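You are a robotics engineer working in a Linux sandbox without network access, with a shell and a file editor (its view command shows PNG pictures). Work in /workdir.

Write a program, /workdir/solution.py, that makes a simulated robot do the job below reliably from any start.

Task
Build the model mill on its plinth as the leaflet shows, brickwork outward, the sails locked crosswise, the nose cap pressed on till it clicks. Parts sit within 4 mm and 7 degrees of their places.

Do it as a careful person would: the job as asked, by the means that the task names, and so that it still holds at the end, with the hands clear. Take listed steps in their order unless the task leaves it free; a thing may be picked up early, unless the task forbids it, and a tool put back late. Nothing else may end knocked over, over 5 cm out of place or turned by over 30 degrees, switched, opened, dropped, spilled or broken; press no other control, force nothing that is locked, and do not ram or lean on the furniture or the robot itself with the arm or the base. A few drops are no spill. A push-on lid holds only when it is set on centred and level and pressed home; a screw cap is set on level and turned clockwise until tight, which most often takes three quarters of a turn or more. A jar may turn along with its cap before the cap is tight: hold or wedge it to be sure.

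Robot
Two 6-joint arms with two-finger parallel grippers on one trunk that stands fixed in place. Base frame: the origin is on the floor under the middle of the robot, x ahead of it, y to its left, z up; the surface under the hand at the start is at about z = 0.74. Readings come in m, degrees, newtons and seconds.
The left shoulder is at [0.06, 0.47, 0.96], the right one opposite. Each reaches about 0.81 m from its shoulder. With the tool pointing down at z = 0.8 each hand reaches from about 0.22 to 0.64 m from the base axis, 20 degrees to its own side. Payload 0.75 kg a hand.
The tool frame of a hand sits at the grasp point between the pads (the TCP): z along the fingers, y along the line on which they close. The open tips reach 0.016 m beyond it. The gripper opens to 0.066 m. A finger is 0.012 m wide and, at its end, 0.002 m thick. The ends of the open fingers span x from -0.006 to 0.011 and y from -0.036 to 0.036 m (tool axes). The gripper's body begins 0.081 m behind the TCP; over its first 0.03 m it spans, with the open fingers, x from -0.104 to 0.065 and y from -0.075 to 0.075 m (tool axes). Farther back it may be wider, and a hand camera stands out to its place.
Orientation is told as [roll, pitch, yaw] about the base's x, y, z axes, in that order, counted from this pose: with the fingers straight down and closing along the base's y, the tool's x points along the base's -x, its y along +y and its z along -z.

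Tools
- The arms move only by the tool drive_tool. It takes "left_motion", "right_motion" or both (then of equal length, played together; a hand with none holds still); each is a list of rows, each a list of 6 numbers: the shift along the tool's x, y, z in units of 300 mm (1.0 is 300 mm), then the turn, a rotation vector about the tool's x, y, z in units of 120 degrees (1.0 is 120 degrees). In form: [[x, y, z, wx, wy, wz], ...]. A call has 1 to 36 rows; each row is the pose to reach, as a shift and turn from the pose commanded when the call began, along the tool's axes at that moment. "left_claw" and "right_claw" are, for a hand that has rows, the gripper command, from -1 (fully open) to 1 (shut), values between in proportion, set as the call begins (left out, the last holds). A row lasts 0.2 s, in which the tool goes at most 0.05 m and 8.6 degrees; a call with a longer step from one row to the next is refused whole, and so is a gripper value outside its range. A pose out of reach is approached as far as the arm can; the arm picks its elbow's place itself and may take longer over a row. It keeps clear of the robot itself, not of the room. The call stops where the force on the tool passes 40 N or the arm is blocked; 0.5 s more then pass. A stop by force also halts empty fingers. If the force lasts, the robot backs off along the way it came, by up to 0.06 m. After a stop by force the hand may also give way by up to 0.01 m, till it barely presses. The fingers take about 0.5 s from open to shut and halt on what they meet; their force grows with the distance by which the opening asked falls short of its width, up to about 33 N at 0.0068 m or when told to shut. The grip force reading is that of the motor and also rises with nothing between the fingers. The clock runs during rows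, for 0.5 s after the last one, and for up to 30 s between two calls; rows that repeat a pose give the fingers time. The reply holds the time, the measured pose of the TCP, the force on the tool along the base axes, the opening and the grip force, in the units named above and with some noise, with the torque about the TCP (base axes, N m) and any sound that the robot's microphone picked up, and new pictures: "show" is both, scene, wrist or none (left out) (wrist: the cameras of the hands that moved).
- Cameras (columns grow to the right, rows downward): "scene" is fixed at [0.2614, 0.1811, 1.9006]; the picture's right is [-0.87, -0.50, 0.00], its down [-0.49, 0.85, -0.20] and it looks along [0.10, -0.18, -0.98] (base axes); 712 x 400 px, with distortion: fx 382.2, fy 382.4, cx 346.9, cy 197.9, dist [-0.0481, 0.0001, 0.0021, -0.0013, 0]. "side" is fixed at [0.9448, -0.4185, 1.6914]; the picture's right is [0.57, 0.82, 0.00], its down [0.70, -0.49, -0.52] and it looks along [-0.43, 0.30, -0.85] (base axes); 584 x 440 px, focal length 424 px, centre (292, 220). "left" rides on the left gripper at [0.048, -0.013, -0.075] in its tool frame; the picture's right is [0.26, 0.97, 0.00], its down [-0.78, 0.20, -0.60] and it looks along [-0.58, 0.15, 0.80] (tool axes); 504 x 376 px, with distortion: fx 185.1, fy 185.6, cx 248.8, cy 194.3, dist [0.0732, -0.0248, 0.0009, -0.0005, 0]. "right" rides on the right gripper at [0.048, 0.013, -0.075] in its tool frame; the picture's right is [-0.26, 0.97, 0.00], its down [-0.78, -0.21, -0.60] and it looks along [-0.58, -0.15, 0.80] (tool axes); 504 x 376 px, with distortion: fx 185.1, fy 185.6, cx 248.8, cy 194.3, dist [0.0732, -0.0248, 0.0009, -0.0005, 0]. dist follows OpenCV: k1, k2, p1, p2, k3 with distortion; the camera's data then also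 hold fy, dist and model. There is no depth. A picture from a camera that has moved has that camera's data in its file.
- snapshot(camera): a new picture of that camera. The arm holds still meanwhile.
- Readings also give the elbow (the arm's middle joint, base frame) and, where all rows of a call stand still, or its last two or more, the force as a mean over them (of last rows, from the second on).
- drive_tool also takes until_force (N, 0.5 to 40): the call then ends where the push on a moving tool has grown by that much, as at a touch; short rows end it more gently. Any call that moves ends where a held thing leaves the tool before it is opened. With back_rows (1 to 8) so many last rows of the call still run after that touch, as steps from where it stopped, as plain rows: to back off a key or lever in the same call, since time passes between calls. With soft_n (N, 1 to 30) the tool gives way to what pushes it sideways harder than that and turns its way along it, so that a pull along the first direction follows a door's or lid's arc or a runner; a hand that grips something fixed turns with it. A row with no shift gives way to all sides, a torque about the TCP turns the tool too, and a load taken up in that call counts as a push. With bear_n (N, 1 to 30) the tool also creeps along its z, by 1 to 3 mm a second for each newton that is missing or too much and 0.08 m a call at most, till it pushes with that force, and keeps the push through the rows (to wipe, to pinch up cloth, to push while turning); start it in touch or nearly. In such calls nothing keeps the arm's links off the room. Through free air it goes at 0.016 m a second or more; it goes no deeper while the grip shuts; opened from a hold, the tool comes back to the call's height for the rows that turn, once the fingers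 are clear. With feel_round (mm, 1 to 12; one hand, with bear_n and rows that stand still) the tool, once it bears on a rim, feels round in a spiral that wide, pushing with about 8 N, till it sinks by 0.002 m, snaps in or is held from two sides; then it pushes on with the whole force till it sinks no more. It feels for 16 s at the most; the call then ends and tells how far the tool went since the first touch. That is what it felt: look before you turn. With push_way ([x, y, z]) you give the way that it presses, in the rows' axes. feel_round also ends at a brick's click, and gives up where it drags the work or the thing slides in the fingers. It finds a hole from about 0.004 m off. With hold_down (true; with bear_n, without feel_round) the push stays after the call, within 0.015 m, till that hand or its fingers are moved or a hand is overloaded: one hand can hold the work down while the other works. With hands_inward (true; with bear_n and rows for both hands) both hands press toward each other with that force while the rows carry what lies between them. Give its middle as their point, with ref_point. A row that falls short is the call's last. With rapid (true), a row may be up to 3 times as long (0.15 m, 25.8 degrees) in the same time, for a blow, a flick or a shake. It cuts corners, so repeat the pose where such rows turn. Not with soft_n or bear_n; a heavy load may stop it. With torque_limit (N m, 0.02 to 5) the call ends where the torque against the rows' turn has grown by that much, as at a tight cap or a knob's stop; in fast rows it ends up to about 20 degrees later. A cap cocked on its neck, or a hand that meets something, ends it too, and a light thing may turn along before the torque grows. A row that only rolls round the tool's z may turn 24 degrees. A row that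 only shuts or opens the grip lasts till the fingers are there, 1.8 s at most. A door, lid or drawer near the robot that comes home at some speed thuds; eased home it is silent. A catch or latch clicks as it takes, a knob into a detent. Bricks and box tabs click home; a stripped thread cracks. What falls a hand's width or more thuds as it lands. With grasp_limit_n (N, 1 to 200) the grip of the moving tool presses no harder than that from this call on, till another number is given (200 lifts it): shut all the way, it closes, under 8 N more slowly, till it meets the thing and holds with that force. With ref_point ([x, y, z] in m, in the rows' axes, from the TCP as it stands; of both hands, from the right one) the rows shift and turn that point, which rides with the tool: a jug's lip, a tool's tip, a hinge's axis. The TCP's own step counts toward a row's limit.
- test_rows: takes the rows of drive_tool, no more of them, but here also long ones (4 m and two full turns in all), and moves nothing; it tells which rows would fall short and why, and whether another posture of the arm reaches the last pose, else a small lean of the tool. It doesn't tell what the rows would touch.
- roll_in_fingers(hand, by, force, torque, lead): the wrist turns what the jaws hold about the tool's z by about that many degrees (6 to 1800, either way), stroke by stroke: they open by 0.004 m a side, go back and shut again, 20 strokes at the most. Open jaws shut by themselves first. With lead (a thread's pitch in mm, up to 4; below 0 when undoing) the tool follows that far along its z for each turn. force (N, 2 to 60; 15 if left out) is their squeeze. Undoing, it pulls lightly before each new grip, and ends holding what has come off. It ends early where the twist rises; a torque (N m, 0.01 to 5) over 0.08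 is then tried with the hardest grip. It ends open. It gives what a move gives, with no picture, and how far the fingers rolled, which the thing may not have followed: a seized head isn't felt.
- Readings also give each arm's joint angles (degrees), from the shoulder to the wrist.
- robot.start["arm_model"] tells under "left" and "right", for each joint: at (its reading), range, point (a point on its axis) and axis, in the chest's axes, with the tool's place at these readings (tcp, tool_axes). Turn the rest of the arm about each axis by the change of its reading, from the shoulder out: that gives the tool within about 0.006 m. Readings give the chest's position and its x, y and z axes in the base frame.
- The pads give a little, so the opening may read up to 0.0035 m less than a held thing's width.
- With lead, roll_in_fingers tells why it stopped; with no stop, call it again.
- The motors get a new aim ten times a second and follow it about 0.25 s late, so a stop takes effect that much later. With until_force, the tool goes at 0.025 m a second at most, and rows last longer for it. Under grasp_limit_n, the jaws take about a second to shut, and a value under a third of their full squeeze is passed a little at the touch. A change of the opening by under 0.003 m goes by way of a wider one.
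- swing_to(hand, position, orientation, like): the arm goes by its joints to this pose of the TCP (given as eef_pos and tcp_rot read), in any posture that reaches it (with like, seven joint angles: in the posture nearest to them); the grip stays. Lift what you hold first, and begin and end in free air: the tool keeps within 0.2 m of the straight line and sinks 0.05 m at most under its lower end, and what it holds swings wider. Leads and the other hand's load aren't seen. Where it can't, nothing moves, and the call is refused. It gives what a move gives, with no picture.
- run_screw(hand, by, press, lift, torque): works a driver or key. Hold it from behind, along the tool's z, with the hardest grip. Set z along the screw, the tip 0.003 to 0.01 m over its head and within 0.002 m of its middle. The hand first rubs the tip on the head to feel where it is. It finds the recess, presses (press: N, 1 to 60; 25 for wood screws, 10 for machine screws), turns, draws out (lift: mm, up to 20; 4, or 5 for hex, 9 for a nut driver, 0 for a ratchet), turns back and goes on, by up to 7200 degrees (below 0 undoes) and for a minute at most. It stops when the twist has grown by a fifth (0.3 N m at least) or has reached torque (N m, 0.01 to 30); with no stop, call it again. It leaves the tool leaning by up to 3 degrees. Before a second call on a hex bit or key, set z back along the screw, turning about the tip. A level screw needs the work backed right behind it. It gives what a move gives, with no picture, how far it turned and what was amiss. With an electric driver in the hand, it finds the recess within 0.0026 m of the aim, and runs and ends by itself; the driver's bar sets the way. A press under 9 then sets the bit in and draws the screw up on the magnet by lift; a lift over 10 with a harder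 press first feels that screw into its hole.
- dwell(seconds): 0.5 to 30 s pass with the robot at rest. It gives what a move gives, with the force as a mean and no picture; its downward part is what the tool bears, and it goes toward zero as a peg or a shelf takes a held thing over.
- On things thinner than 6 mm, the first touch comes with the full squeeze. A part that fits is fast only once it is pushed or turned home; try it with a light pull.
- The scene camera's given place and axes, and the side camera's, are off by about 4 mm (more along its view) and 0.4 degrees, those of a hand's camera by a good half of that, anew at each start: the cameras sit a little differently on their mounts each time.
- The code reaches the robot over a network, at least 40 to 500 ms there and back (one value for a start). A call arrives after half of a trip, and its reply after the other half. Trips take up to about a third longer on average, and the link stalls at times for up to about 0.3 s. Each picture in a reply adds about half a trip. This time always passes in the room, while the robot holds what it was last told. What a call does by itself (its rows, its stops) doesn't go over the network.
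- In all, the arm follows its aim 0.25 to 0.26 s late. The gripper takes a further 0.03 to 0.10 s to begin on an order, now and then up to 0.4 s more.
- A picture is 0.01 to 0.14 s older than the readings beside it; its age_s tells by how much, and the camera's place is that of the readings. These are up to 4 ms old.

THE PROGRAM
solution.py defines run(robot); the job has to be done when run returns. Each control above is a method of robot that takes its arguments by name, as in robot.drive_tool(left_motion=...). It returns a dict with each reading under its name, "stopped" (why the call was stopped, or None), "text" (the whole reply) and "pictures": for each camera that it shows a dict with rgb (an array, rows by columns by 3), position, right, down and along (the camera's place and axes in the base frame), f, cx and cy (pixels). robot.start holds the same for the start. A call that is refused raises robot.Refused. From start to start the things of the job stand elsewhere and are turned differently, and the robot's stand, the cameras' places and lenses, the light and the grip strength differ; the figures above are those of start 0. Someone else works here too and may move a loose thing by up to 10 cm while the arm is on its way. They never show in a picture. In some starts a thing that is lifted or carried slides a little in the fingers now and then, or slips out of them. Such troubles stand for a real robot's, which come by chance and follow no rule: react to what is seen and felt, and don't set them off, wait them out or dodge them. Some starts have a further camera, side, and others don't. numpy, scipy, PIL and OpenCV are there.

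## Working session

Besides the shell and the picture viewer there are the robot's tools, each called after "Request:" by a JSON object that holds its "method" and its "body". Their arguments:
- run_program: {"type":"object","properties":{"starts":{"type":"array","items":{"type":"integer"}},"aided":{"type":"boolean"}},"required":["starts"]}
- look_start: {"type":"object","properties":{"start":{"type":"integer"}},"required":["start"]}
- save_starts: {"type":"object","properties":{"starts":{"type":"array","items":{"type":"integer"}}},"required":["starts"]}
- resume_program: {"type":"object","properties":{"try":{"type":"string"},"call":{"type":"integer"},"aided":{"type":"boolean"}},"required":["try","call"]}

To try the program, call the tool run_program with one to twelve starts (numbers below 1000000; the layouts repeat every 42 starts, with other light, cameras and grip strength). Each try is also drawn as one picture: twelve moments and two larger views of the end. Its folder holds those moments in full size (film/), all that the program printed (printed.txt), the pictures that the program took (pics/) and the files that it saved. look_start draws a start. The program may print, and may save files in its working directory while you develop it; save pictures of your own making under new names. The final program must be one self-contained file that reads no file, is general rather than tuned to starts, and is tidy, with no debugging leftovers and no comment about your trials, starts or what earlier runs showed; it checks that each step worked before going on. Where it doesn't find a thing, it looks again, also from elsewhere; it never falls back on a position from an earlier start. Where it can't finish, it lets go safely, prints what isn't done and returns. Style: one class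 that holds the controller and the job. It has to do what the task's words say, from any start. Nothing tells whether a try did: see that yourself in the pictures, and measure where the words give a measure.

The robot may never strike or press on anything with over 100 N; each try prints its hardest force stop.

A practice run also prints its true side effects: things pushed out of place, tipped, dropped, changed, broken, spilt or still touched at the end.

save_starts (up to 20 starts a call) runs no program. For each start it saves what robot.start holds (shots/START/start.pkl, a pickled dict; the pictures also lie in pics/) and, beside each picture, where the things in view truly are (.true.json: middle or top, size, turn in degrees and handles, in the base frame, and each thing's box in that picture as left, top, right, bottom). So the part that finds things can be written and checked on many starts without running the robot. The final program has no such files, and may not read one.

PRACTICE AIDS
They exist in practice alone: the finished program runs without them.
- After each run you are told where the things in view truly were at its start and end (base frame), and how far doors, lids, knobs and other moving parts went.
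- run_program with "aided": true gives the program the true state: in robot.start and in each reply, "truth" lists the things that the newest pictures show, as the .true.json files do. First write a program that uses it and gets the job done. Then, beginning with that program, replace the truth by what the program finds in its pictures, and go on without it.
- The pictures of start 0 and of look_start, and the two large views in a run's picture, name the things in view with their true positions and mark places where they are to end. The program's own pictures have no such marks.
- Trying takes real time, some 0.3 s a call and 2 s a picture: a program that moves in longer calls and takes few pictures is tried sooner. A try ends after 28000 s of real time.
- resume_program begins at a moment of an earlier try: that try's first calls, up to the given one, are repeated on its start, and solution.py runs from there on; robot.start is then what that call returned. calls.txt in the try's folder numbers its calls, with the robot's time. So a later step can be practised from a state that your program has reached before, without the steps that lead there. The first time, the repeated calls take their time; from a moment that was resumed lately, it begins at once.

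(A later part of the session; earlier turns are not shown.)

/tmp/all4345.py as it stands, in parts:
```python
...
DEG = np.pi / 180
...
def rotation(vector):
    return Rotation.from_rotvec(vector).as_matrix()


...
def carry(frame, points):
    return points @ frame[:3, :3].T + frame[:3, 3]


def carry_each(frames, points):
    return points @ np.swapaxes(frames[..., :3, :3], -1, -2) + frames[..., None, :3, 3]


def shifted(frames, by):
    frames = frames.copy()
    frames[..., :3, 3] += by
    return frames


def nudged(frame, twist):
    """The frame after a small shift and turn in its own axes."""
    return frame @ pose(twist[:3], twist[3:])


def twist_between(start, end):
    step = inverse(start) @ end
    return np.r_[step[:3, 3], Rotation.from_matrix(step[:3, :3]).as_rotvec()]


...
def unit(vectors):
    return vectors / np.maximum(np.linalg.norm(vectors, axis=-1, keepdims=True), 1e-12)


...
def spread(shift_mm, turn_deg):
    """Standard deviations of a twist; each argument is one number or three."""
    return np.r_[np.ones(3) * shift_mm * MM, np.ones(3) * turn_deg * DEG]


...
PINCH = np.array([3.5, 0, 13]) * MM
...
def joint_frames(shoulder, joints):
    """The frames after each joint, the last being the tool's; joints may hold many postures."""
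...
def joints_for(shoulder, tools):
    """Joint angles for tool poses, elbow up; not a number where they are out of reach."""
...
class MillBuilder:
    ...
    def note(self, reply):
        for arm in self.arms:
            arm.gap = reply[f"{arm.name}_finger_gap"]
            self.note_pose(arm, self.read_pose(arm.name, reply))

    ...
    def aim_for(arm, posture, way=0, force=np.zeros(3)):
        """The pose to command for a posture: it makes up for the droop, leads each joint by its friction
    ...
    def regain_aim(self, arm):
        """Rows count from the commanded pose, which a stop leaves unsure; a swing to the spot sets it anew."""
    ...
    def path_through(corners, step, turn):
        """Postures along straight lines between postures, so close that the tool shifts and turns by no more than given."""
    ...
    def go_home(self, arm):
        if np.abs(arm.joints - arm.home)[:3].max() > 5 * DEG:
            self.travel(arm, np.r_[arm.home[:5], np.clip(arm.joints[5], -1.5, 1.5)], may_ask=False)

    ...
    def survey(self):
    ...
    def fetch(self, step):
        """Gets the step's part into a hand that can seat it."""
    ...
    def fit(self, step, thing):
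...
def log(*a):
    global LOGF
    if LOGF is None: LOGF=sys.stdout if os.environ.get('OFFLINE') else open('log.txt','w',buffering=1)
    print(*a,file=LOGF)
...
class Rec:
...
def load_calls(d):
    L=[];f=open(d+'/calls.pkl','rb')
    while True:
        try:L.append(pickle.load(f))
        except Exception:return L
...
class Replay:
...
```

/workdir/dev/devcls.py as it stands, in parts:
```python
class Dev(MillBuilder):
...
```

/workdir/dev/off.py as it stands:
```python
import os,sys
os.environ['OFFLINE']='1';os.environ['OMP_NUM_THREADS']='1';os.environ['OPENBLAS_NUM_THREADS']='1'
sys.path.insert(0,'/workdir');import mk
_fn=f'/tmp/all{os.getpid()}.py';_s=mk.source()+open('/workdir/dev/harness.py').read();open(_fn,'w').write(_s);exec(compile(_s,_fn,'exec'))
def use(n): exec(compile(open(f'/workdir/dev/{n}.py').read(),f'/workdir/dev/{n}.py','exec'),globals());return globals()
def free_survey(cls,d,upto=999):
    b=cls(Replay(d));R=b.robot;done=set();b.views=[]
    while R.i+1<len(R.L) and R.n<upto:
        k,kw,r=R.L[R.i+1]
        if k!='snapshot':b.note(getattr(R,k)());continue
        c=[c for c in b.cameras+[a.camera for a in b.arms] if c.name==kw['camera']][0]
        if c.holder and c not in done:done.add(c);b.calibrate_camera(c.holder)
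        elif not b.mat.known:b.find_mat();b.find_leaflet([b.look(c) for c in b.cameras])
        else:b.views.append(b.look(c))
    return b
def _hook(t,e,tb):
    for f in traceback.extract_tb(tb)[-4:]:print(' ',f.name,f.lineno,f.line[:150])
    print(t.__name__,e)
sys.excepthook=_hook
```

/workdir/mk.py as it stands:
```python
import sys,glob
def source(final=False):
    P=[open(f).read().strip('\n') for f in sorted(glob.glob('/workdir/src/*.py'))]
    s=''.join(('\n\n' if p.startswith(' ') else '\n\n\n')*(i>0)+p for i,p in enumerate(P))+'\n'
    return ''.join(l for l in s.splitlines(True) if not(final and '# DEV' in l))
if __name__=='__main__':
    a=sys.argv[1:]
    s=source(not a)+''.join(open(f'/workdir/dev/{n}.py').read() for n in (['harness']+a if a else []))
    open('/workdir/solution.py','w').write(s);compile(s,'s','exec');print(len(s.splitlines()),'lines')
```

View /workdir/tmp/a.png

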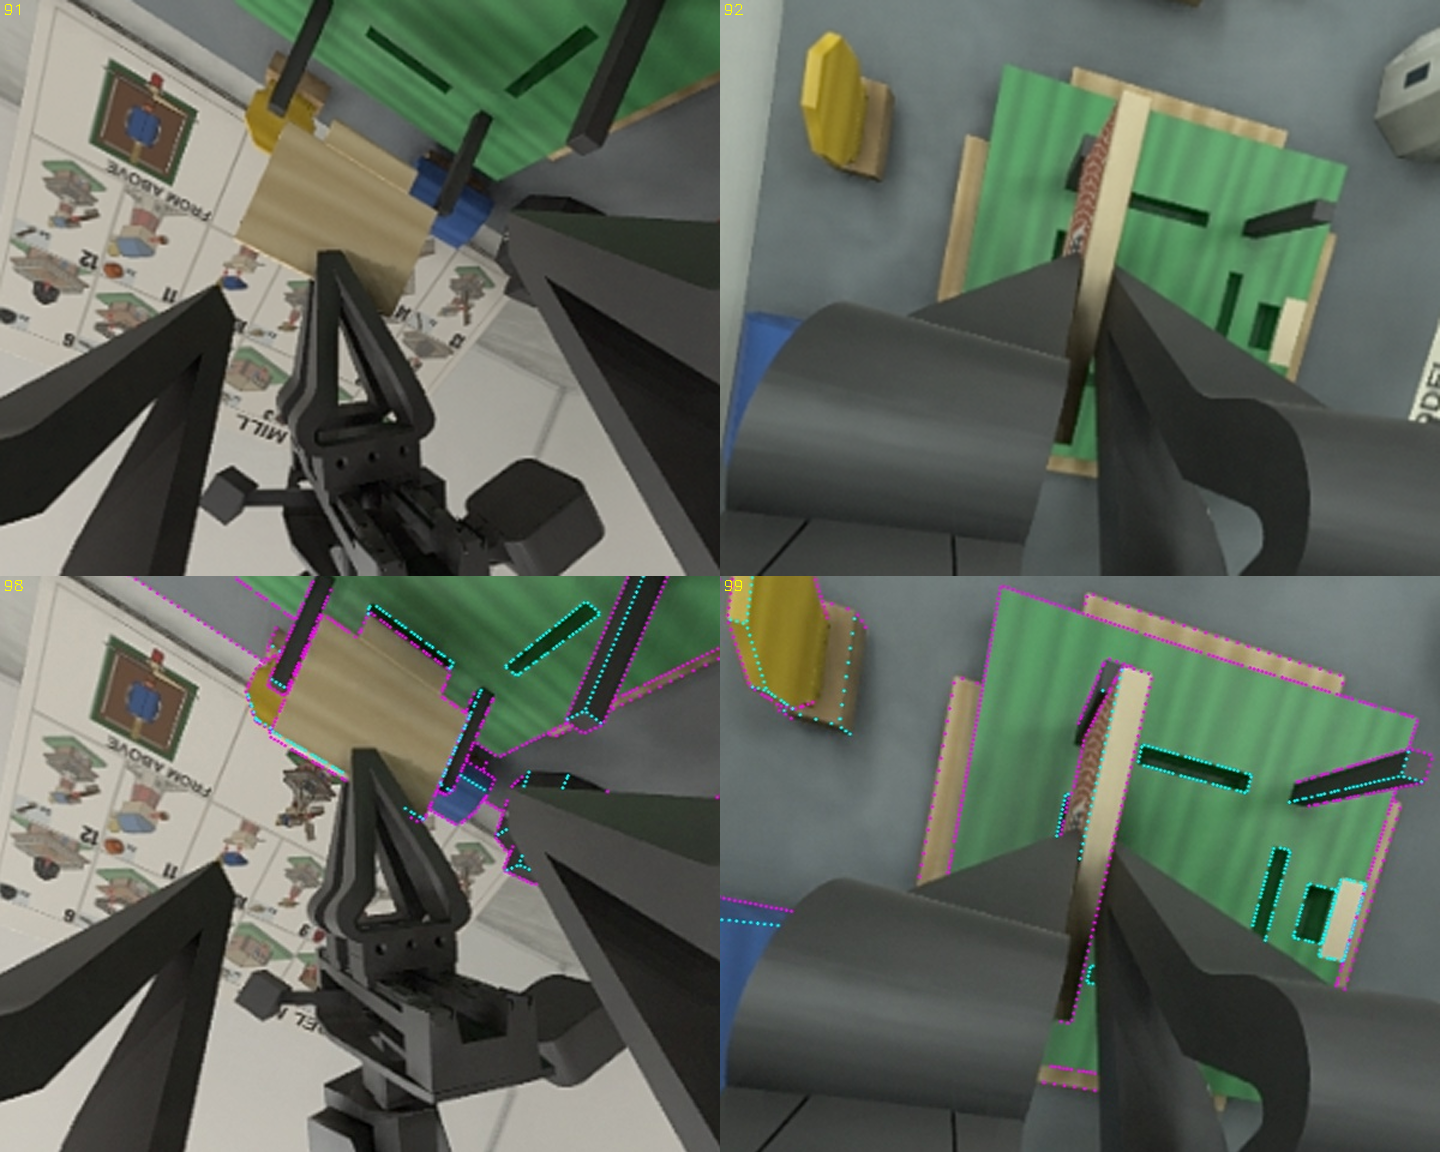

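```bash
cd /workdir; cat > tmp/j.py <<'E'
import sys;sys.path.insert(0,'/workdir/dev')
import off
from off import *
use('devcls');off.log=lambda *a:0
class D(off.Dev):
    def follow(s,arm,P,**k):
        q0=arm.joints.copy();b0=arm.bias.copy();r=super().follow(arm,P,**k)
        if np.abs(P[-1]-q0).max()<8*DEG and lo<=s.robot.n<=hi:
            e=(carry(joint_frames(0,arm.joints)[-1],PINCH)-carry(joint_frames(0,P[-1])[-1],PINCH))*1e3
            f=lambda v:' '.join(f'{int(round(x/DEG*100)):4d}' for x in v)
            print(s.robot.n,len(P),'d',f(P[-1]-q0),'| e',f(arm.joints-P[-1]),'| b',f(b0),'|',e.round(1))
        return r
lo,hi=map(int,sys.argv[2:4])
b=D(Replay(sys.argv[1]))
b.survey()
for st in b.steps[:2]:b.fit(st,b.fetch(st));print(b.arms[0].joints/DEG)
E
python3 tmp/j.py runs/016_start513 132 203
```

```text
[ -39.36   45.85   64.27  -30.9    52.73 -118.  ]
132 2 d   -2    5  303  109 -332 -127 | e    9   15   11   -7  -10  -13 | b   -5   -3    0   -6    7   -3 | [ 0.4  0.7 -2.4]
133 1 d   -9  -15  -10    8   10   13 | e   -3   15   42   18  -37   -8 | b   -8   -7   -3   -4   10    1 | [-0.2  0.5 -3.6]
134 1 d    3  -15  -42  -18   37    8 | e   -7  -19  -59    9   75  -16 | b   -7  -12  -16  -10   21    3 | [-0.  -0.1  5.3]
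135 1 d    7   19   59   -9  -75   16 | e   -2    7   12   -4  -20   -4 | b   -5   -6    2  -12   -1    8 | [-0.4 -0.4 -1.4]
138 1 d   14   -4    2    7  -10    1 | e   -5  -45   97   13  -42  -13 | b   -4   -8   -1  -11    5    9 | [-1.   1.1 -0.5]
139 1 d    5   44  -96  -13   42   13 | e   -3    3  -30  -20   36   30 | b   -3    5  -30  -15   18   13 | [-0.8 -0.2  1. ]
140 1 d    3   -3   31   20  -37  -30 | e   -4    6   11   17  -44    1 | b   -2    4  -21   -9    7    4 | [ 0.4 -1.1 -0.7]
141 1 d    4   -6  -10  -17   44   -1 | e   -1    0   -1   -6  -24    0 | b   -1    2  -24  -14   20    4 | [ 0.1 -1.   0.2]
142 3 d    1   39   79   25  -80  -57 | e   -6  -19  -66   25   42   -3 | b    0    2  -24  -12   27    4 | [ 1.1 -1.2  6.1]
143 1 d    9  -41    8  -45   61   62 | e    6   21    9  -17   -3    4 | b    0    2  -24  -12   27    4 | [-0.3  0.7 -3.1]
144 1 d   -6  -21   -9   18    3   -4 | e   -1   15  -44   31   50  -18 | b   -2   -4  -26   -7   28    2 | [0.9 0.8 1.1]
145 1 d    1  -15   44  -31  -50   18 | e    1   14  -47  -17   23   27 | b   -2   -9  -13  -16   13    8 | [ 0.1 -0.8  1. ]
148 1 d   19   28  -34  -47   19   18 | e  -11   20  -87  -19   58   28 | b   -2  -13    1  -11    6   -1 | [-0.8 -1.6  2.4]
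149 1 d   11  -20   87   19  -59  -28 | e   -9   25  -87   -7   23   16 | b    1  -19   27   -6  -12   -9 | [ 0.1 -2.5  2.3]
150 1 d    9  -25   87    7  -23  -16 | e   -6  -32   56    4    1  -12 | b    4  -26   53   -3  -19  -14 | [-1.2  1.1  0.1]
151 1 d    6   32  -56   -4   -2   12 | e    8  -20    7  -15    2   22 | b    6  -17   37   -4  -19  -10 | [0.3 0.3 1.5]
152 4 d   -8   58   72   34 -107  -78 | e   -8  -27  -36   37  -10   -1 | b    3  -11   35    0  -20  -17 | [ 1.4 -2.   5.8]
153 1 d    7   10 -104  -62  151   74 | e    1  -26   66    0  -30  -21 | b    3  -11   35    0  -20  -17 | [-0.6  0.9 -1. ]
156 1 d   32   52 -121  -87   55   89 | e  -20   12  -21    3   26  -25 | b    3   -3   15    0  -11  -11 | [-1.8 -0.9 -0.2]
157 1 d   20  -12   20   -2  -26   26 | e  -19   -6   39   23  -60  -27 | b    9   -6   21   -1  -18   -3 | [-0.9 -1.7 -1. ]
158 1 d   19    6  -40  -23   60   28 | e   -3    1   26    4  -40  -14 | b   15   -5    9   -7   -1    5 | [-0.1 -0.6 -1.3]
159 1 d    3   -1  -26   -4   40   14 | e   -2    6   21  -14  -22   26 | b   16   -5    1   -9   11   10 | [-0.7 -0.2 -2. ]
160 3 d    2   30   61   32  -85  -81 | e    1    8  -48  -11   68   31 | b   16   -7   -6   -5   18    2 | [-0.2  0.7  1.4]
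161 2 d   -4  136  269   75 -395 -204 | e    2   21  -63  -10   76   14 | b   16   -7   -6   -5   18    2 | [0.  0.7 0.8]
164 1 d    3   -9   65   33  -95  -51 | e    4   26  -12   -7  -26    9 | b   15  -13   13   -1   -5   -2 | [ 0.4 -0.7 -2. ]
165 1 d   -3  -25   10    7   27   -8 | e    6   -1   15   15    2   -6 | b   14  -20   16    1    3   -5 | [ 0.7  1.2 -0.6]
166 1 d   -6    1  -16  -15   -2    7 | e    1  -13   37    2  -52   -9 | b   13  -20   11   -4    3   -3 | [ 0.2 -0.6 -0.4]
167 1 d   -1   13  -38   -2   53   10 | e    4    4  -46   -8   47   21 | b   12  -16    0   -5   19    0 | [0.4 0.1 1.9]
168 4 d   -4   54   87   28 -136  -70 | e   -3  -42  -16   38   39    8 | b   11  -17   14   -2    5   -6 | [1.2 0.1 5.8]
169 1 d    3  -19  -40  -62   66   50 | e    4   17  -41   11   12   17 | b   11  -17   14   -2    5   -6 | [ 1.2 -0.4  0.7]
172 1 d  -10  -60  168   84 -161 -106 | e    6  -24   47    7  -22   -8 | b   10  -22   26   -5    1  -11 | [0.3 1.  0. ]
173 1 d   -6   23  -47   -8   23    9 | e    7    2   -9  -10    2    2 | b    8  -15   12   -8    8   -8 | [0.5 0.1 0.2]
174 3 d   -7   58   48   31  -89  -53 | e   -4  -51   35   17   -9   -2 | b    6  -16   14   -5    8   -9 | [ 0.1 -0.1  3.8]
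175 1 d   12  -10  -91  -45  109   70 | e   -4   -5   13   10    0  -22 | b    6  -16   14   -5    8   -9 | [-0.3  0.2 -0.1]
178 1 d    3   19  -10   40  -21   -5 | e   -5    0  -92  -19  112  -25 | b    7  -15   11   -8    8   -2 | [-0.3 -0.2  4.5]
179 1 d    5   -1   93   18 -112   26 | e   -4   -6  -22  -17    2   30 | b    9  -15   38   -3  -26    6 | [-0.3 -1.3  1.7]
180 1 d    4    5   22   16   -2  -29 | e   -1    4   75    8  -54  -21 | b   10  -13   45    2  -26   -3 | [-0.9  1.2 -4.5]
181 1 d    1   -5  -75   -8   54   22 | e   -1    0   -5  -26  -31   18 | b   10  -15   23    0  -10    3 | [-0.4 -1.7  0.2]
182 3 d    1   60   44   48  -55  -69 | e  -14  -42  -40   13   59    8 | b   11  -15   24    7   -1   -2 | [-0.2 -1.2  6.8]
183 1 d   -2  -48   40  -30   28   24 | e    8    9    8   20    6   -2 | b   11  -15   24    7   -1   -2 | [ 0.9  1.5 -1.2]
184 1 d   -8  -10   -7  -20   -6    2 | e    4    3  -29    9   -6    0 | b    8  -17   22    1   -3   -1 | [ 1.3 -0.9  1.6]
185 1 d   -4   -3   29   -9    6    0 | e    7   -7   31   22    1   -7 | b    7  -18   31   -1   -1   -1 | [ 0.6  1.8 -0.8]
186 1 d   -7    7  -31  -22   -1    7 | e    6    6  -24   -3   23   19 | b    5  -16   21   -8   -1    1 | [0.6 0.3 0.6]
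189 1 d  -26  -20  104  121  -96 -110 | e   13   15  -10    4   22    6 | b    3  -18   29   -7   -8   -5 | [ 1.1  1.6 -1.1]
190 1 d  -13  -14    9   -5  -21   -5 | e   15  -35   64    8  -53  -21 | b   -1  -22   31   -9  -14   -6 | [1.1 1.  0.4]
191 1 d  -15   35  -65   -8   54   22 | e    9  -18   -4   -5   27    0 | b   -5  -12   12  -11    2    0 | [0.7 0.9 2. ]
192 1 d   -9   19    3    5  -26    0 | e    5   -2   21    9  -30   -9 | b   -8   -6   13  -10   -6    0 | [ 0.6  0.2 -0.7]
193 3 d   -6   64   14   14  -55  -45 | e   -9  -34  -24   52    4  -10 | b   -9   -5    6  -12    3    3 | [ 1.6 -1.6  5.9]
194 1 d   15  -29  -29  -82   94   80 | e   -4    9  -26    9  -10    7 | b   -9   -5    6  -12    3    3 | [ 0.4 -1.4  0.8]
195 1 d    4   -8   25   -9   11   -7 | e   -2   26  -52    7   38   14 | b   -8   -8   14  -15    6    1 | [ 0.5 -0.2  0.2]
198 1 d  -22  -48  153  135 -131 -142 | e   11  -25   99    1  -89  -17 | b   -7  -15   29  -17   -5   -3 | [ 0.   1.  -2.7]
199 1 d  -11   25 -100   -2   91   18 | e    7  -23   26  -16   16   17 | b  -11   -8   -1  -18   22    2 | [-0.3  1.4  0.6]
200 1 d   -7   23  -27   15  -15  -16 | e    5   11  -29  -20   29    0 | b  -13   -1   -9  -13   17   -3 | [0.1 0.2 0. ]
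201 3 d   -6   52   62   44 -111  -55 | e   -4    3   32   15  -29  -42 | b  -14   -4    0   -8    9   -3 | [-0.4  0.2 -1.9]
202 2 d    7   78  -15   11  -56  -12 | e   -6  -40    9   20   29   -6 | b  -14   -4    0   -8    9   -3 | [0.1 0.2 4. ]
203 1 d    0    0    0    0    0    0 | e   -2   -4    5    1   -1   -3 | b  -14   -4    0   -8    9   -3 | [-0.2 -0.   0.1]
[-63.97  52.11  52.41  29.51  63.02 -79.25]
```

```bash
cd /workdir; ls runs runs/012* runs/013* dev tmp | head -150 | tr '\n' ' '; sed -n '178,181p' runs/016_start513/calls.txt | cut -c1-400; python3 - <<'E'
import sys;sys.path.insert(0,'/workdir/dev')
from off import *
L=load_calls('runs/016_start513')
for n in (175,178,179,180,181):print(n,(np.array(L[n][1]['left_motion'])*[300,300,300,120,120,120]).round(2).tolist(),np.array(L[n][2]['left_eef_pos'])*1e3,L[n][2]['left_tcp_rot'],L[n][2]['left_wrist_force'])
print(L[178][2]['text'])
E
```

```text
dev: __pycache__ a_old.py arm.py ba.py ba0.py c.py c_old.py devcls.py dims.json dims.py dump.py exp_first.py exp_survey.py expl.py fing.py harness.py kin.py m.py off.py show.py z.py  runs: 002_start1 005_start9 006_start9 008_start513 009_start177 009_start345 009_start471 009_start513 010_start2 010_start513 011_start0 012_start0 012_start9 013_start0 013_start9 014_start0 015_start0 015_start10 015_start12 015_start2 015_start3 015_start31 015_start36 015_start7 016_start36 016_start513  runs/012_start0: calls.txt film film.png out.pkl pics printed.txt solution.py  runs/012_start9: calls.txt film film.png out.pkl pics printed.txt solution.py  runs/013_start0: calls.txt film film.png out.pkl pics printed.txt solution.py  runs/013_start9: calls.txt film film.png out.pkl pics printed.txt solution.py  tmp: a.png an.py an2.py an3.py an4.py b.png ba.pkl col.py e.py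 e2.py errs.py f.py h.py j.py l.py l0.png l1.png lay.py lst.py mt.pkl o0.png o1 o1.png o2 o2.png o3.png o4.png o5.png ortho.py p.py pl.py pl2.py poses.pkl s1.py s1.sh s2.py s3.py s4.py sharp.py st0.pkl st1.pkl st10.pkl st11.pkl st12.pkl st13.pkl st14.pkl st15.pkl st16.pkl st17.pkl st18.pkl st19.pkl st2.pkl st20.pkl st21.pkl st22.pkl st23.pkl st24.pkl st25.pkl st26.pkl st27.pkl st28.pkl st29.pkl 178 301.0 s drive_tool
179 302.4 s drive_tool
180 303.9 s drive_tool
181 305.3 s drive_tool
175 [[-13.79, -2.93, -17.07, 0.92, -0.46, -0.5], [-13.79, -2.93, -17.07, 0.92, -0.46, -0.5], [-4.87, -0.47, -7.63, 0.02, -0.0, 0.03]] [430.9 -42.6 833.9] [-4.2, -27.5, 5.2] [1.5, -3.8, -0.5]
178 [[1.48, 1.3, 8.09, -0.41, -0.36, -0.17], [1.48, 1.3, 8.09, -0.41, -0.36, -0.17], [0.38, -0.04, 1.05, -0.07, -0.35, 0.06]] [431.  -43.1 837.4] [-4.2, -27.7, 5.8] [-6.5, 11.7, -0.3]
179 [[-1.12, 2.82, 2.63, -0.18, -0.08, 0.47], [-1.12, 2.82, 2.63, -0.18, -0.08, 0.47], [0.57, 0.17, 1.2, 0.08, -0.02, 0.2]] [431.  -44.1 834.6] [-4.3, -27.8, 4.9] [1.3, -2.7, 0.9]
180 [[5.24, 6.25, 11.57, -1.27, 0.43, 0.08], [5.24, 6.25, 11.57, -1.27, 0.43, 0.08], [0.13, 0.41, 0.45, -0.08, -0.01, -0.04]] [430.4 -41.7 828.4] [-3.9, -27.7, 4.9] [-0.2, -2.0, -1.6]
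181 [[-8.1, -4.12, -11.29, 1.04, -0.47, -0.4], [-8.1, -4.12, -11.29, 1.04, -0.47, -0.4], [-0.85, -0.43, -1.08, 0.04, -0.03, -0.04]] [430.9 -44.4 833.1] [-4.5, -27.7, 5.0] [3.8, -8.4, -0.3]
time: 301.0
left_eef_pos: [0.431, -0.0431, 0.8374]
left_tcp_rot: [-4.2, -27.7, 5.8]
left_wrist_force: [-6.5, 11.7, -0.3]
left_torque: [-0.05, -0.03, 0.02]
left_finger_gap: 0.0051
left_finger_force: 22.4
left_joint angles: [61.3, 57.2, 0.0, 44.0, -25.9, 65.5, 74.2]
left_elbow: [0.1941, 0.2204, 1.0714]
right_eef_pos: [0.4558, -0.1474, 0.8578]
right_tcp_rot: [-68.8, 2.3, -167.5]
right_wrist_force: [0.3, 0.3, -0.2]
right_torque: [0.0, 0.0, -0.04]
right_finger_gap: 0.0661
right_finger_force: 0.0
right_joint angles: [17.9, 41.9, 0.0, 93.4, 79.0, 70.8, 135.1]
right_elbow: [0.2927, -0.3953, 1.1443]
left joints allow a turn about the tool's z of: [250.0, -100.0]
chest position: [0.0, 0.0001, 0.96]
chest axes: [[1.0, 0.0, 0.0], [0.0, 1.0, 0.0], [0.0, 0.0, 1.0]]
```

```bash
cd /workdir; tail -32 runs/012_start9/solution.py | cut -c1-220; echo ------; tail -28 runs/013_start9/solution.py | cut -c1-220
```

```text
import sys,time
sys.path.insert(0,'/workdir/dev')
from arm import *
def run(robot):
    D=Drv(robot);rng=np.random.default_rng(0);out=[]
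    for h in HOME: D.swing(h,HOME[h])
    def both(Q):
        k={}
        for h in Q:
            C=D.cmd[h];P=[fk(h,q) for q in Q[h]];D.cmd[h]=P[-1]
            k[h+'_motion']=[np.r_[(d:=inv(C)@G)[:3,3]/.3,np.degrees(Rot.from_matrix(d[:3,:3]).as_rotvec())/120].tolist() for G in P]
        return robot.drive_tool(rapid=True,**k)
    PAT={'none':[0,0],'c1':[1,-1]*3+[0],'c1.5':[1.5,-1.5]*3+[0],'d2':[2,-2,1.6,-1.6,1.3,-1.3,1,-1,.8,-.8,0],'d3':[2,-3,2.6,-2.2,1.9,-1.6,1.3,-1,0],'h':[1.4,1.4,-1.3,-1.3,1.15,1.15,-1,-1,.9,.9,-.8,-.8,0]}
    for P,az,t,b in(([.60,.2,.95],25,35,[.33,.8,.55,.3,.25,.35]),([.40,.2,.88],20,0,[.37,.6,.45,.2,.25,.45])):
        G={h:T(toolR(-az*s,t),np.array(P)*[1,s,1]) for h,s in SIDE.items()}
        for h in G:D.line(h,G[h])
        b=np.radians(b)
        for name,pat in PAT.items():
            t0=time.time();s0=D.last['time']
            for k in range(7):
                Gs={h:G[h]@T(rv(rng.normal(size=3)*.01),rng.normal(size=3)*.002) for h in G}
                r=D.last=both({h:[ik(h,Gs[h])+b*a for a in pat] for h in G})
                out.append((P[0],name,Gs,r))
            print(name,round(time.time()-t0,1),round(r['time']-s0,1))
    pickle.dump(out,open('out.pkl','wb'))
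------
sys.path.insert(0,'/workdir/dev')
from arm import *
def run(robot):
    D=Drv(robot);rng=np.random.default_rng(0);out=[]
    for h in HOME: D.swing(h,HOME[h])
    def both(Q,name,goal=None):
        k={}
        for h in Q:
            C=D.cmd[h];P=[fk(h,q) for q in Q[h]];D.cmd[h]=P[-1]
            k[h+'_motion']=[np.r_[(d:=inv(C)@G)[:3,3]/.3,np.degrees(Rot.from_matrix(d[:3,:3]).as_rotvec())/120].tolist() for G in P]
        r=robot.drive_tool(**k);out.append((name,goal,Q,D.last,r));D.last=r
    def sag(h,q): return np.radians(torque(h,q)*[0,.18,.25,.7,1,0])
    def band(h,q): return np.radians([.28,.25+.075*abs(torque(h,q)[1]),.35,.2,.15,.3])
    for P,az,t in(([.58,.15,.95],35,35),([.40,.2,.88],20,0),([.46,.16,.95],70,60)):
        G={h:T(toolR(-az*s,t),np.array(P)*[1,s,1]) for h,s in SIDE.items()}
        for h in G:D.line(h,G[h])
        for name,pat in{'a':[1,1,0],'b':[1,1,1,1,0],'c':[1,1]}.items():
            for k in range(4):
                Gs={h:ik(h,G[h]@T(rv(rng.normal(size=3)*.02),rng.normal(size=3)*.005)) for h in G}
                for it in range(4):
                    Q={}
                    for h,q in Gs.items():
                        e=q-ik(h,toolT(D.last,h));Q[h]=[q-sag(h,q)+band(h,q)*np.clip(e/np.radians(.15),-1,1)*a for a in pat]
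                    both(Q,(name,it),Gs)
    for h,s in SIDE.items():D.line(h,T(toolR(-90*s,60),[.40,.06*s,.98]))
    for y in(.03,.01,0,-.01,-.02,-.03):
        r=D.line('left',T(toolR(-90,60),[.40,y,.98]),step=.005,show='wrist');print(y,r['stopped'],r['left_eef_pos'],r['right_eef_pos'],[l for l in r['text'].split('\n') if ':' not in l[:30] and 'allow' not in l])
    pickle.dump(out,open('out.pkl','wb'))
```

```bash
cd /workdir; cat > dev/exp_noise.py <<'E'
def run(robot):
    b=Dev(Rec(robot));R=b.robot
    for a in b.arms:b.regain_aim(a);b.go_home(a)
    a=b.arms[0];q=np.array([-40,42,46,-25,65,-30])*DEG
    b.follow(a,b.path_through([a.joints,q],.03,7*DEG))
    rad=a.commanded[:3,:3].T@unit((a.commanded[:3,3]-a.shoulder)*[1,1,0])
    def show(w,r):
        b.note(r);log(w,np.array(r['left_wrist_force']),np.array(r['left_torque']),(a.joints/DEG).round(2),np.array(r['left_eef_pos'])*1e3,r['time'])
    def go(w,ds,**k):show(w,R.drive_tool(left_motion=[[*(rad*d/300),0,0,0] for d in ds],**k))
    for k in range(3):show('dwell',R.dwell(seconds=1))
    for k in range(6):go('zero',[0,0,0])
    for k in range(8):go('tiny',[.1,.1,.1])
    for k in range(5):go('back1',[-.5,0,0,0])
    for k in range(8):go('back10',[-10,-10,0,0,0])
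    for k in range(4):go('to',[-5,-5,-5]);go('fro',[5,5,5])
    for k in range(4):show('other',R.drive_tool(right_motion=[[0,0,.01*(-1)**k,0,0,0]]*2))
    log(R.test_rows(left_motion=[[0,0,0,0,0,0]])['text'])
E
python3 mk.py devcls exp_noise
```

```text
1908 lines
```

Request:
{"method": "run_program", "body": {"starts": [513]}}

```text
start 513: the program ran to its end; ended at 78 s after 50 calls; force stops 0; side effects: none; picture: runs/017_start513/film.png
truly, at the start (base frame, m): door wall middle [0.32, 0.265, 0.782], turned -30.0 degrees; window wall middle [0.32, 0.165, 0.782], turned -30.0 degrees; window wall middle [0.32, 0.215, 0.782], turned -30.0 degrees; window wall middle [0.32, 0.315, 0.782], turned -30.0 degrees; doorstep block middle [0.393, 0.355, 0.763], turned -13.0 degrees; gallery deck middle [0.561, 0.372, 0.768], turned 84.0 degrees; gallery railing middle [0.33, -0.255, 0.768], turned 0.0 degrees; gallery railing middle [0.33, -0.3, 0.768], turned 0.0 degrees; gallery railing middle [0.33, -0.345, 0.768], turned 0.0 degrees; gallery railing middle [0.33, -0.39, 0.768], turned 0.0 degrees; wide storey middle [0.536, 0.134, 0.778], turned -166.0 degrees; medium storey middle [0.319, -0.123, 0.778], turned -173.0 degrees; narrow storey middle [0.447, 0.184, 0.778], turned -112.0 degrees; mill head middle [0.459, -0.15, 0.767], turned -90.0 degrees; mill roof middle [0.56, 0.06, 0.771], turned 0.0 degrees; mill fantail middle [0.56, -0.045, 0.775], turned -90.0 degrees
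truly, at the end (base frame, m): door wall middle [0.32, 0.265, 0.782], turned -30.0 degrees; window wall middle [0.32, 0.165, 0.782], turned -30.0 degrees; window wall middle [0.32, 0.215, 0.782], turned -30.0 degrees; window wall middle [0.32, 0.315, 0.782], turned -30.0 degrees; doorstep block middle [0.393, 0.355, 0.763], turned -13.0 degrees; gallery deck middle [0.561, 0.372, 0.768], turned 84.0 degrees; gallery railing middle [0.33, -0.255, 0.768], turned 0.0 degrees; gallery railing middle [0.33, -0.3, 0.768], turned 0.0 degrees; gallery railing middle [0.33, -0.345, 0.768], turned 0.0 degrees; gallery railing middle [0.33, -0.39, 0.768], turned 0.0 degrees; wide storey middle [0.536, 0.134, 0.778], turned -166.0 degrees; medium storey middle [0.319, -0.123, 0.778], turned -173.0 degrees; narrow storey middle [0.447, 0.184, 0.778], turned -112.0 degrees; mill head middle [0.459, -0.15, 0.767], turned -90.0 degrees; mill roof middle [0.56, 0.06, 0.771], turned 0.0 degrees; mill fantail middle [0.56, -0.045, 0.775], turned -90.0 degrees
```

```bash
cd /workdir; cat runs/017_start513/log.txt | cut -c1-200
```

```text
dwell [-6.3  5.4 -2.1] [-0.08 -0.03  0.  ] [-40.02  41.69  46.38 -24.97  64.65 -29.67] [497.2   3.4 993.8] 17.0
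dwell [-0.6  1.1 -0.4] [-0.04  0.03 -0.05] [-40.02  41.7   46.31 -24.96  64.7  -29.69] [497.2   3.4 994.1] 18.7
dwell [-1.1  0.7  0.5] [ 0.01  0.05 -0.06] [-40.02  41.72  46.25 -24.95  64.73 -29.72] [497.2   3.3 994.2] 20.5
zero [ 0.7 -0.4  0.2] [-0.02  0.05 -0.02] [-40.02  41.72  46.23 -24.95  64.75 -29.73] [497.2   3.3 994.3] 21.9
zero [-0.9  1.2 -1.1] [-0.01  0.02 -0.03] [-40.03  41.74  46.17 -24.93  64.78 -29.75] [497.2   3.2 994.4] 23.2
zero [-0.4  1.  -0.6] [ 0.    0.   -0.07] [-40.03  41.74  46.15 -24.93  64.8  -29.76] [497.2   3.2 994.5] 24.6
zero [ 0.1 -0.4 -0.7] [ 0.    0.01 -0.09] [-40.06  41.69  46.25 -24.88  64.67 -29.73] [497.2   3.1 994.5] 26.0
zero [ 0.2 -0.1  0. ] [ 0.01  0.05 -0.05] [-40.06  41.69  46.23 -24.88  64.69 -29.74] [497.2   3.1 994.6] 27.4
zero [ 0.1  0.7 -1.3] [ 0.    0.03 -0.07] [-40.05  41.72  46.19 -24.88  64.71 -29.74] [497.3   3.1 994.6] 28.8
tiny [-0.4  0.5  0. ] [ 0.04  0.05 -0.08] [-40.06  41.74  46.15 -24.87  64.72 -29.75] [497.3   3.  994.6] 30.2
tiny [-5.4  4.7 -2.1] [-0.09 -0.07  0.02] [-40.06  41.74  46.13 -24.87  64.74 -29.76] [497.3   3.  994.7] 31.6
tiny [-6.7  4.3 -2.4] [-0.07 -0.09  0.06] [-40.06  41.74  46.09 -24.86  64.78 -29.78] [497.3   3.  994.9] 33.0
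tiny [-4.8  3.5 -1.9] [-0.05 -0.07  0.02] [-40.03  41.72  46.15 -24.98  64.7  -29.69] [497.4   3.  995. ] 34.4
tiny [-4.6  4.  -1.4] [-0.08 -0.07  0.04] [-40.04  41.74  46.05 -24.96  64.77 -29.74] [497.4   2.9 995.3] 35.8
tiny [-3.1  3.4 -1.8] [-0.05 -0.05  0.02] [-40.04  41.74  46.03 -24.96  64.79 -29.74] [497.4   2.9 995.4] 37.2
tiny [-3.5  4.2 -1.1] [-0.06 -0.09  0.01] [-40.05  41.7   46.1  -24.91  64.69 -29.7 ] [497.5   2.9 995.5] 38.5
tiny [-4.3  2.9 -0.3] [-0.03 -0.01  0.01] [-40.06  41.72  46.04 -24.9   64.72 -29.73] [497.5   2.8 995.6] 39.9
back1 [-6.8  5.4 -2.4] [-0.07 -0.08 -0.02] [-40.05  41.67  46.12 -24.91  64.69 -29.71] [497.4   2.9 995.6] 41.5
back1 [-5.6  5.8 -1.6] [-0.06 -0.06  0.01] [-40.06  41.72  46.   -24.89  64.76 -29.75] [497.5   2.8 995.8] 43.0
back1 [-5.4  5.2 -2.3] [-0.09 -0.03  0.03] [-40.05  41.75  45.91 -24.88  64.81 -29.77] [497.6   2.8 996. ] 44.6
back1 [-5.9  4.4 -2.2] [-0.07 -0.08 -0.01] [-40.05  41.8   45.8  -24.87  64.87 -29.8 ] [497.7   2.7 996.1] 46.2
back1 [-4.6  3.6 -1.7] [-0.04 -0.04  0.02] [-40.04  41.82  45.74 -24.87  64.91 -29.81] [497.8   2.7 996.2] 47.8
back10 [-10.9   9.7  -2.5] [-0.08 -0.11 -0.01] [-40.04  41.33  46.13 -24.95  64.89 -29.53] [496.7   3.4 999.1] 49.6
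back10 [-10.    8.1  -3.2] [-0.09 -0.06 -0.03] [-40.04  41.67  45.52 -24.85  65.1  -29.75] [497.7   2.8 999.1] 51.4
back10 [-10.4   7.3  -3.3] [-0.09 -0.07 -0.05] [-40.02  41.34  46.1  -24.95  64.92 -29.53] [496.8   3.5 999.2] 53.1
back10 [-10.2   9.5  -3.6] [-0.03 -0.11 -0.03] [-40.02  41.46  45.87 -24.93  65.02 -29.58] [497.1   3.3 999.3] 54.9
back10 [-11.2   8.3  -3.5] [-0.07 -0.09 -0.05] [-40.02  41.39  45.89 -24.92  65.06 -29.6 ] [496.9   3.4 999.8] 56.7
back10 [-10.3   9.3  -2.6] [-0.1  -0.08 -0.04] [-40.02  41.2   46.27 -24.96  64.89 -29.51] [496.5   3.8 999.6] 58.5
back10 [-10.5   8.8  -3.3] [-0.11 -0.08 -0.04] [-40.04  41.28  46.3  -24.97  64.78 -29.47] [496.6   3.5 998.7] 60.2
back10 [-10.    9.4  -2. ] [-0.06 -0.1  -0.05] [-40.04  41.12  46.55 -24.99  64.7  -29.43] [496.2   3.8 998.9] 62.1
to [12.1 -9.   2.2] [0.11 0.08 0.03] [-39.99  41.23  48.45 -25.1   63.72 -29.34] [495.3   5.7 986.4] 63.5
fro [-9.6  7.5 -2.6] [-0.09 -0.07 -0.03] [-40.02  41.09  46.73 -25.03  64.57 -29.34] [496.3   4.  998.2] 64.9
to [ 9.5 -7.7  2. ] [0.11 0.06 0.02] [-40.    41.22  47.94 -25.04  64.03 -29.38] [495.5   5.3 989.4] 66.2
fro [-9.9  7.9 -3.2] [-0.1  -0.09 -0.04] [-40.03  41.14  46.62 -25.01  64.63 -29.39] [496.3   3.8 998.4] 67.6
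to [10.9 -8.6  1.6] [0.12 0.08 0.03] [-39.98  41.19  48.33 -25.03  63.78 -29.37] [495.5   5.8 987.4] 69.0
fro [-9.3  8.7 -3. ] [-0.07 -0.04 -0.04] [-40.01  41.25  46.48 -25.02  64.65 -29.38] [496.7   3.7 998. ] 70.4
to [11.4 -9.5  1.5] [0.12 0.07 0.07] [-40.01  41.32  48.26 -24.98  63.84 -29.46] [495.4   5.6 986.3] 71.8
fro [-10.    8.9  -2.5] [-0.05 -0.07 -0.05] [-40.    41.39  46.15 -24.94  64.8  -29.56] [497.3   3.6 998.5] 73.2
other [-9.1  8.3 -2.5] [-0.09 -0.05 -0.06] [-39.99  41.41  46.08 -24.93  64.84 -29.57] [497.4   3.6 998.6] 74.4
other [-9.   7.1 -3.1] [-0.09 -0.09 -0.05] [-40.    41.44  46.02 -24.92  64.87 -29.6 ] [497.4   3.5 998.7] 75.6
other [-8.2  7.1 -2.8] [-0.06 -0.06 -0.01] [-40.    41.48  45.91 -24.91  64.92 -29.62] [497.5   3.4 998.8] 76.8
other [-8.6  7.  -2.1] [-0.06 -0.07  0.  ] [-39.99  41.51  45.87 -24.91  64.95 -29.63] [497.6   3.4 998.8] 77.9
every row is in reach
```

```bash
cd /workdir; cat > dev/exp_noise.py <<'E'
def run(robot):
    b=Dev(Rec(robot));R=b.robot;out=[];rng=np.random.default_rng(1)
    for a in b.arms:b.regain_aim(a);b.go_home(a)
    Q=[np.array([-25,48,44,-25,65,-30])*DEG,np.array([15,25,85,20,60,30])*DEG]
    for a,q in zip(b.arms,Q):b.follow(a,b.path_through([a.joints,q],.03,7*DEG))
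    G=[joint_frames(a.shoulder,q)[-1] for a,q in zip(b.arms,Q)]
    E=np.eye(6)*DEG
    V={'none':([1,1,0],0*E[0]),'slow':([.6,.9,1,1,1,0],0*E[0]),'w.1':([.6,.9,1,1,1,0],.1*E[0]),'w.25':([.6,.9,1,1,1,0],.25*E[0]),'r.8':([.6,.9,1,1,1,0],.8*E[5]),'r2':([.6,.9,1,1,1,0],2*E[5]),'w.25f':([1,1,1,0],.25*E[0])}
    for name,(pat,d) in V.items():
        for k in range(12):
            kw={};T=[];q0=[a.joints.copy() for a in b.arms]
            if k%2==0:dl=rng.normal(size=6)*spread(1.5,.5)
            for a,g in zip(b.arms,G):
                q=joints_for(a.shoulder,shifted(nudged(g,dl),Z*(.003 if k%2==0 else -.003)));w=np.clip((q-a.joints)/(.04*DEG),-1,1);A=[]
                for i,p in enumerate(pat):
                    a.bias=d*(-1)**i*(i<len(pat)-1);A.append(b.aim_for(a,q,w*p))
                kw[a.name+'_motion']=[(twist_between(a.commanded,x)/spread(300,120)).tolist() for x in A];a.commanded=A[-1];T.append(q)
            r=R.drive_tool(**kw);b.note(r)
            for a,q,s in zip(b.arms,T,q0):out.append((name,a.name,s,q,a.joints.copy(),r[a.name+'_wrist_force']))
    pickle.dump(out,open('out.pkl','wb'))
E
cat > tmp/n.py <<'E'
import sys;sys.path.insert(0,'/workdir/dev')
from off import *
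for d in sys.argv[1:]:
  O=pickle.load(open(d+'/out.pkl','rb'))
  for h in('left','right'):
    for n in dict.fromkeys(o[0] for o in O):
        S,T,M,F=[np.array([o[k] for o in O if o[:2]==(n,h)]) for k in(2,3,4,5)]
        e=(carry_each(joint_frames(0,M)[-1],PINCH[None])-carry_each(joint_frames(0,T)[-1],PINCH[None]))[:,0]@rotation(Z*T[0,0])*1e3;w=np.sign(T-S)
        print(h[0],f'{n:6}','rtz sd',e.std(0),'mean',e.mean(0).round(1),'q sd',((M-T).std(0)/DEG),'over',(((M-T)-(M-T).mean(0))*w).mean(0)/DEG)
E
python3 mk.py devcls exp_noise
```

```text
1911 lines
```

Request:
{"method": "run_program", "body": {"starts": [513]}}

```text
start 513: the program ran to its end; ended at 176 s after 92 calls; force stops 0; side effects: none; picture: runs/018_start513/film.png
truly, at the start (base frame, m): door wall middle [0.32, 0.265, 0.782], turned -30.0 degrees; window wall middle [0.32, 0.165, 0.782], turned -30.0 degrees; window wall middle [0.32, 0.215, 0.782], turned -30.0 degrees; window wall middle [0.32, 0.315, 0.782], turned -30.0 degrees; doorstep block middle [0.393, 0.355, 0.763], turned -13.0 degrees; gallery deck middle [0.561, 0.372, 0.768], turned 84.0 degrees; gallery railing middle [0.33, -0.255, 0.768], turned 0.0 degrees; gallery railing middle [0.33, -0.3, 0.768], turned 0.0 degrees; gallery railing middle [0.33, -0.345, 0.768], turned 0.0 degrees; gallery railing middle [0.33, -0.39, 0.768], turned 0.0 degrees; wide storey middle [0.536, 0.134, 0.778], turned -166.0 degrees; medium storey middle [0.319, -0.123, 0.778], turned -173.0 degrees; narrow storey middle [0.447, 0.184, 0.778], turned -112.0 degrees; mill head middle [0.459, -0.15, 0.767], turned -90.0 degrees; mill roof middle [0.56, 0.06, 0.771], turned 0.0 degrees; mill fantail middle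 [0.56, -0.045, 0.775], turned -90.0 degrees
truly, at the end (base frame, m): door wall middle [0.32, 0.265, 0.782], turned -30.0 degrees; window wall middle [0.32, 0.165, 0.782], turned -30.0 degrees; window wall middle [0.32, 0.215, 0.782], turned -30.0 degrees; window wall middle [0.32, 0.315, 0.782], turned -30.0 degrees; doorstep block middle [0.393, 0.355, 0.763], turned -13.0 degrees; gallery deck middle [0.561, 0.372, 0.768], turned 84.0 degrees; gallery railing middle [0.33, -0.255, 0.768], turned 0.0 degrees; gallery railing middle [0.33, -0.3, 0.768], turned 0.0 degrees; gallery railing middle [0.33, -0.345, 0.768], turned 0.0 degrees; gallery railing middle [0.33, -0.39, 0.768], turned 0.0 degrees; wide storey middle [0.536, 0.134, 0.778], turned -166.0 degrees; medium storey middle [0.319, -0.123, 0.778], turned -173.0 degrees; narrow storey middle [0.447, 0.184, 0.778], turned -112.0 degrees; mill head middle [0.459, -0.15, 0.767], turned -90.0 degrees; mill roof middle [0.56, 0.06, 0.771], turned 0.0 degrees; mill fantail middle [0.56, -0.045, 0.775], turned -90.0 degrees
```

```bash
cd /workdir; python3 tmp/n.py runs/018_start513
```

```text
l none   rtz sd [0.77 1.12 1.3 ] mean [ 0.1 -1.   0.9] q sd [0.1  0.14 0.25 0.11 0.3  0.15] over [-0.08 -0.01  0.01  0.02 -0.03  0.04]
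l slow   rtz sd [0.9  0.68 2.06] mean [-0.1 -0.3  0.5] q sd [0.06 0.14 0.43 0.13 0.25 0.19] over [-0.05 -0.04  0.15  0.07  0.03  0.08]
l w.1    rtz sd [0.86 0.55 1.62] mean [-0.4  0.1  0.2] q sd [0.04 0.16 0.42 0.16 0.33 0.22] over [-0.03  0.06  0.02  0.01  0.01  0.08]
l w.25   rtz sd [1.05 0.65 2.41] mean [-0.4 -0.4 -0.6] q sd [0.05 0.18 0.43 0.14 0.32 0.15] over [0.   0.08 0.22 0.02 0.09 0.11]
l r.8    rtz sd [0.89 0.95 1.98] mean [-0.8 -0.  -0.3] q sd [0.06 0.25 0.47 0.15 0.34 0.23] over [-0.05  0.18  0.2   0.08 -0.05  0.18]
l r2     rtz sd [0.84 0.77 1.57] mean [-0.6 -0.3 -0.2] q sd [0.07 0.2  0.4  0.14 0.28 0.23] over [-0.06  0.11  0.25  0.04  0.09  0.09]
l w.25f  rtz sd [0.83 0.68 0.99] mean [-0.5 -0.2 -0. ] q sd [0.06 0.15 0.32 0.19 0.17 0.2 ] over [-0.03  0.05  0.19  0.02 -0.02  0.11]
r none   rtz sd [0.65 0.96 0.5 ] mean [0.6 0.2 0.2] q sd [0.1  0.12 0.19 0.1  0.16 0.18] over [-0.06 -0.02  0.03  0.03 -0.04 -0.  ]
r slow   rtz sd [0.93 0.8  0.74] mean [0.5 0.4 0.7] q sd [0.07 0.06 0.13 0.14 0.19 0.21] over [-0.04  0.01  0.07  0.1  -0.05  0.14]
r w.1    rtz sd [1.4  0.44 0.77] mean [ 0.5 -0.1  0.2] q sd [0.07 0.09 0.25 0.11 0.15 0.17] over [-0.   -0.06  0.16  0.03  0.02  0.07]
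r w.25   rtz sd [1.42 0.4  1.23] mean [0.4 0.  0.7] q sd [0.03 0.09 0.27 0.1  0.2  0.16] over [-0.   -0.    0.24  0.03  0.    0.12]
r r.8    rtz sd [1.01 0.6  1.59] mean [ 0.4  0.1 -0.1] q sd [0.06 0.17 0.24 0.12 0.24 0.2 ] over [-0.04  0.13  0.19  0.07  0.06  0.13]
r r2     rtz sd [0.92 0.56 1.34] mean [0.3 0.6 0.3] q sd [0.04 0.12 0.12 0.12 0.22 0.19] over [-0.02  0.1   0.04  0.09  0.01  0.12]
r w.25f  rtz sd [0.88 0.43 0.7 ] mean [0.5 0.1 0.5] q sd [0.05 0.12 0.18 0.14 0.2  0.16] over [-0.02  0.02  0.05  0.06  0.02  0.05]
```

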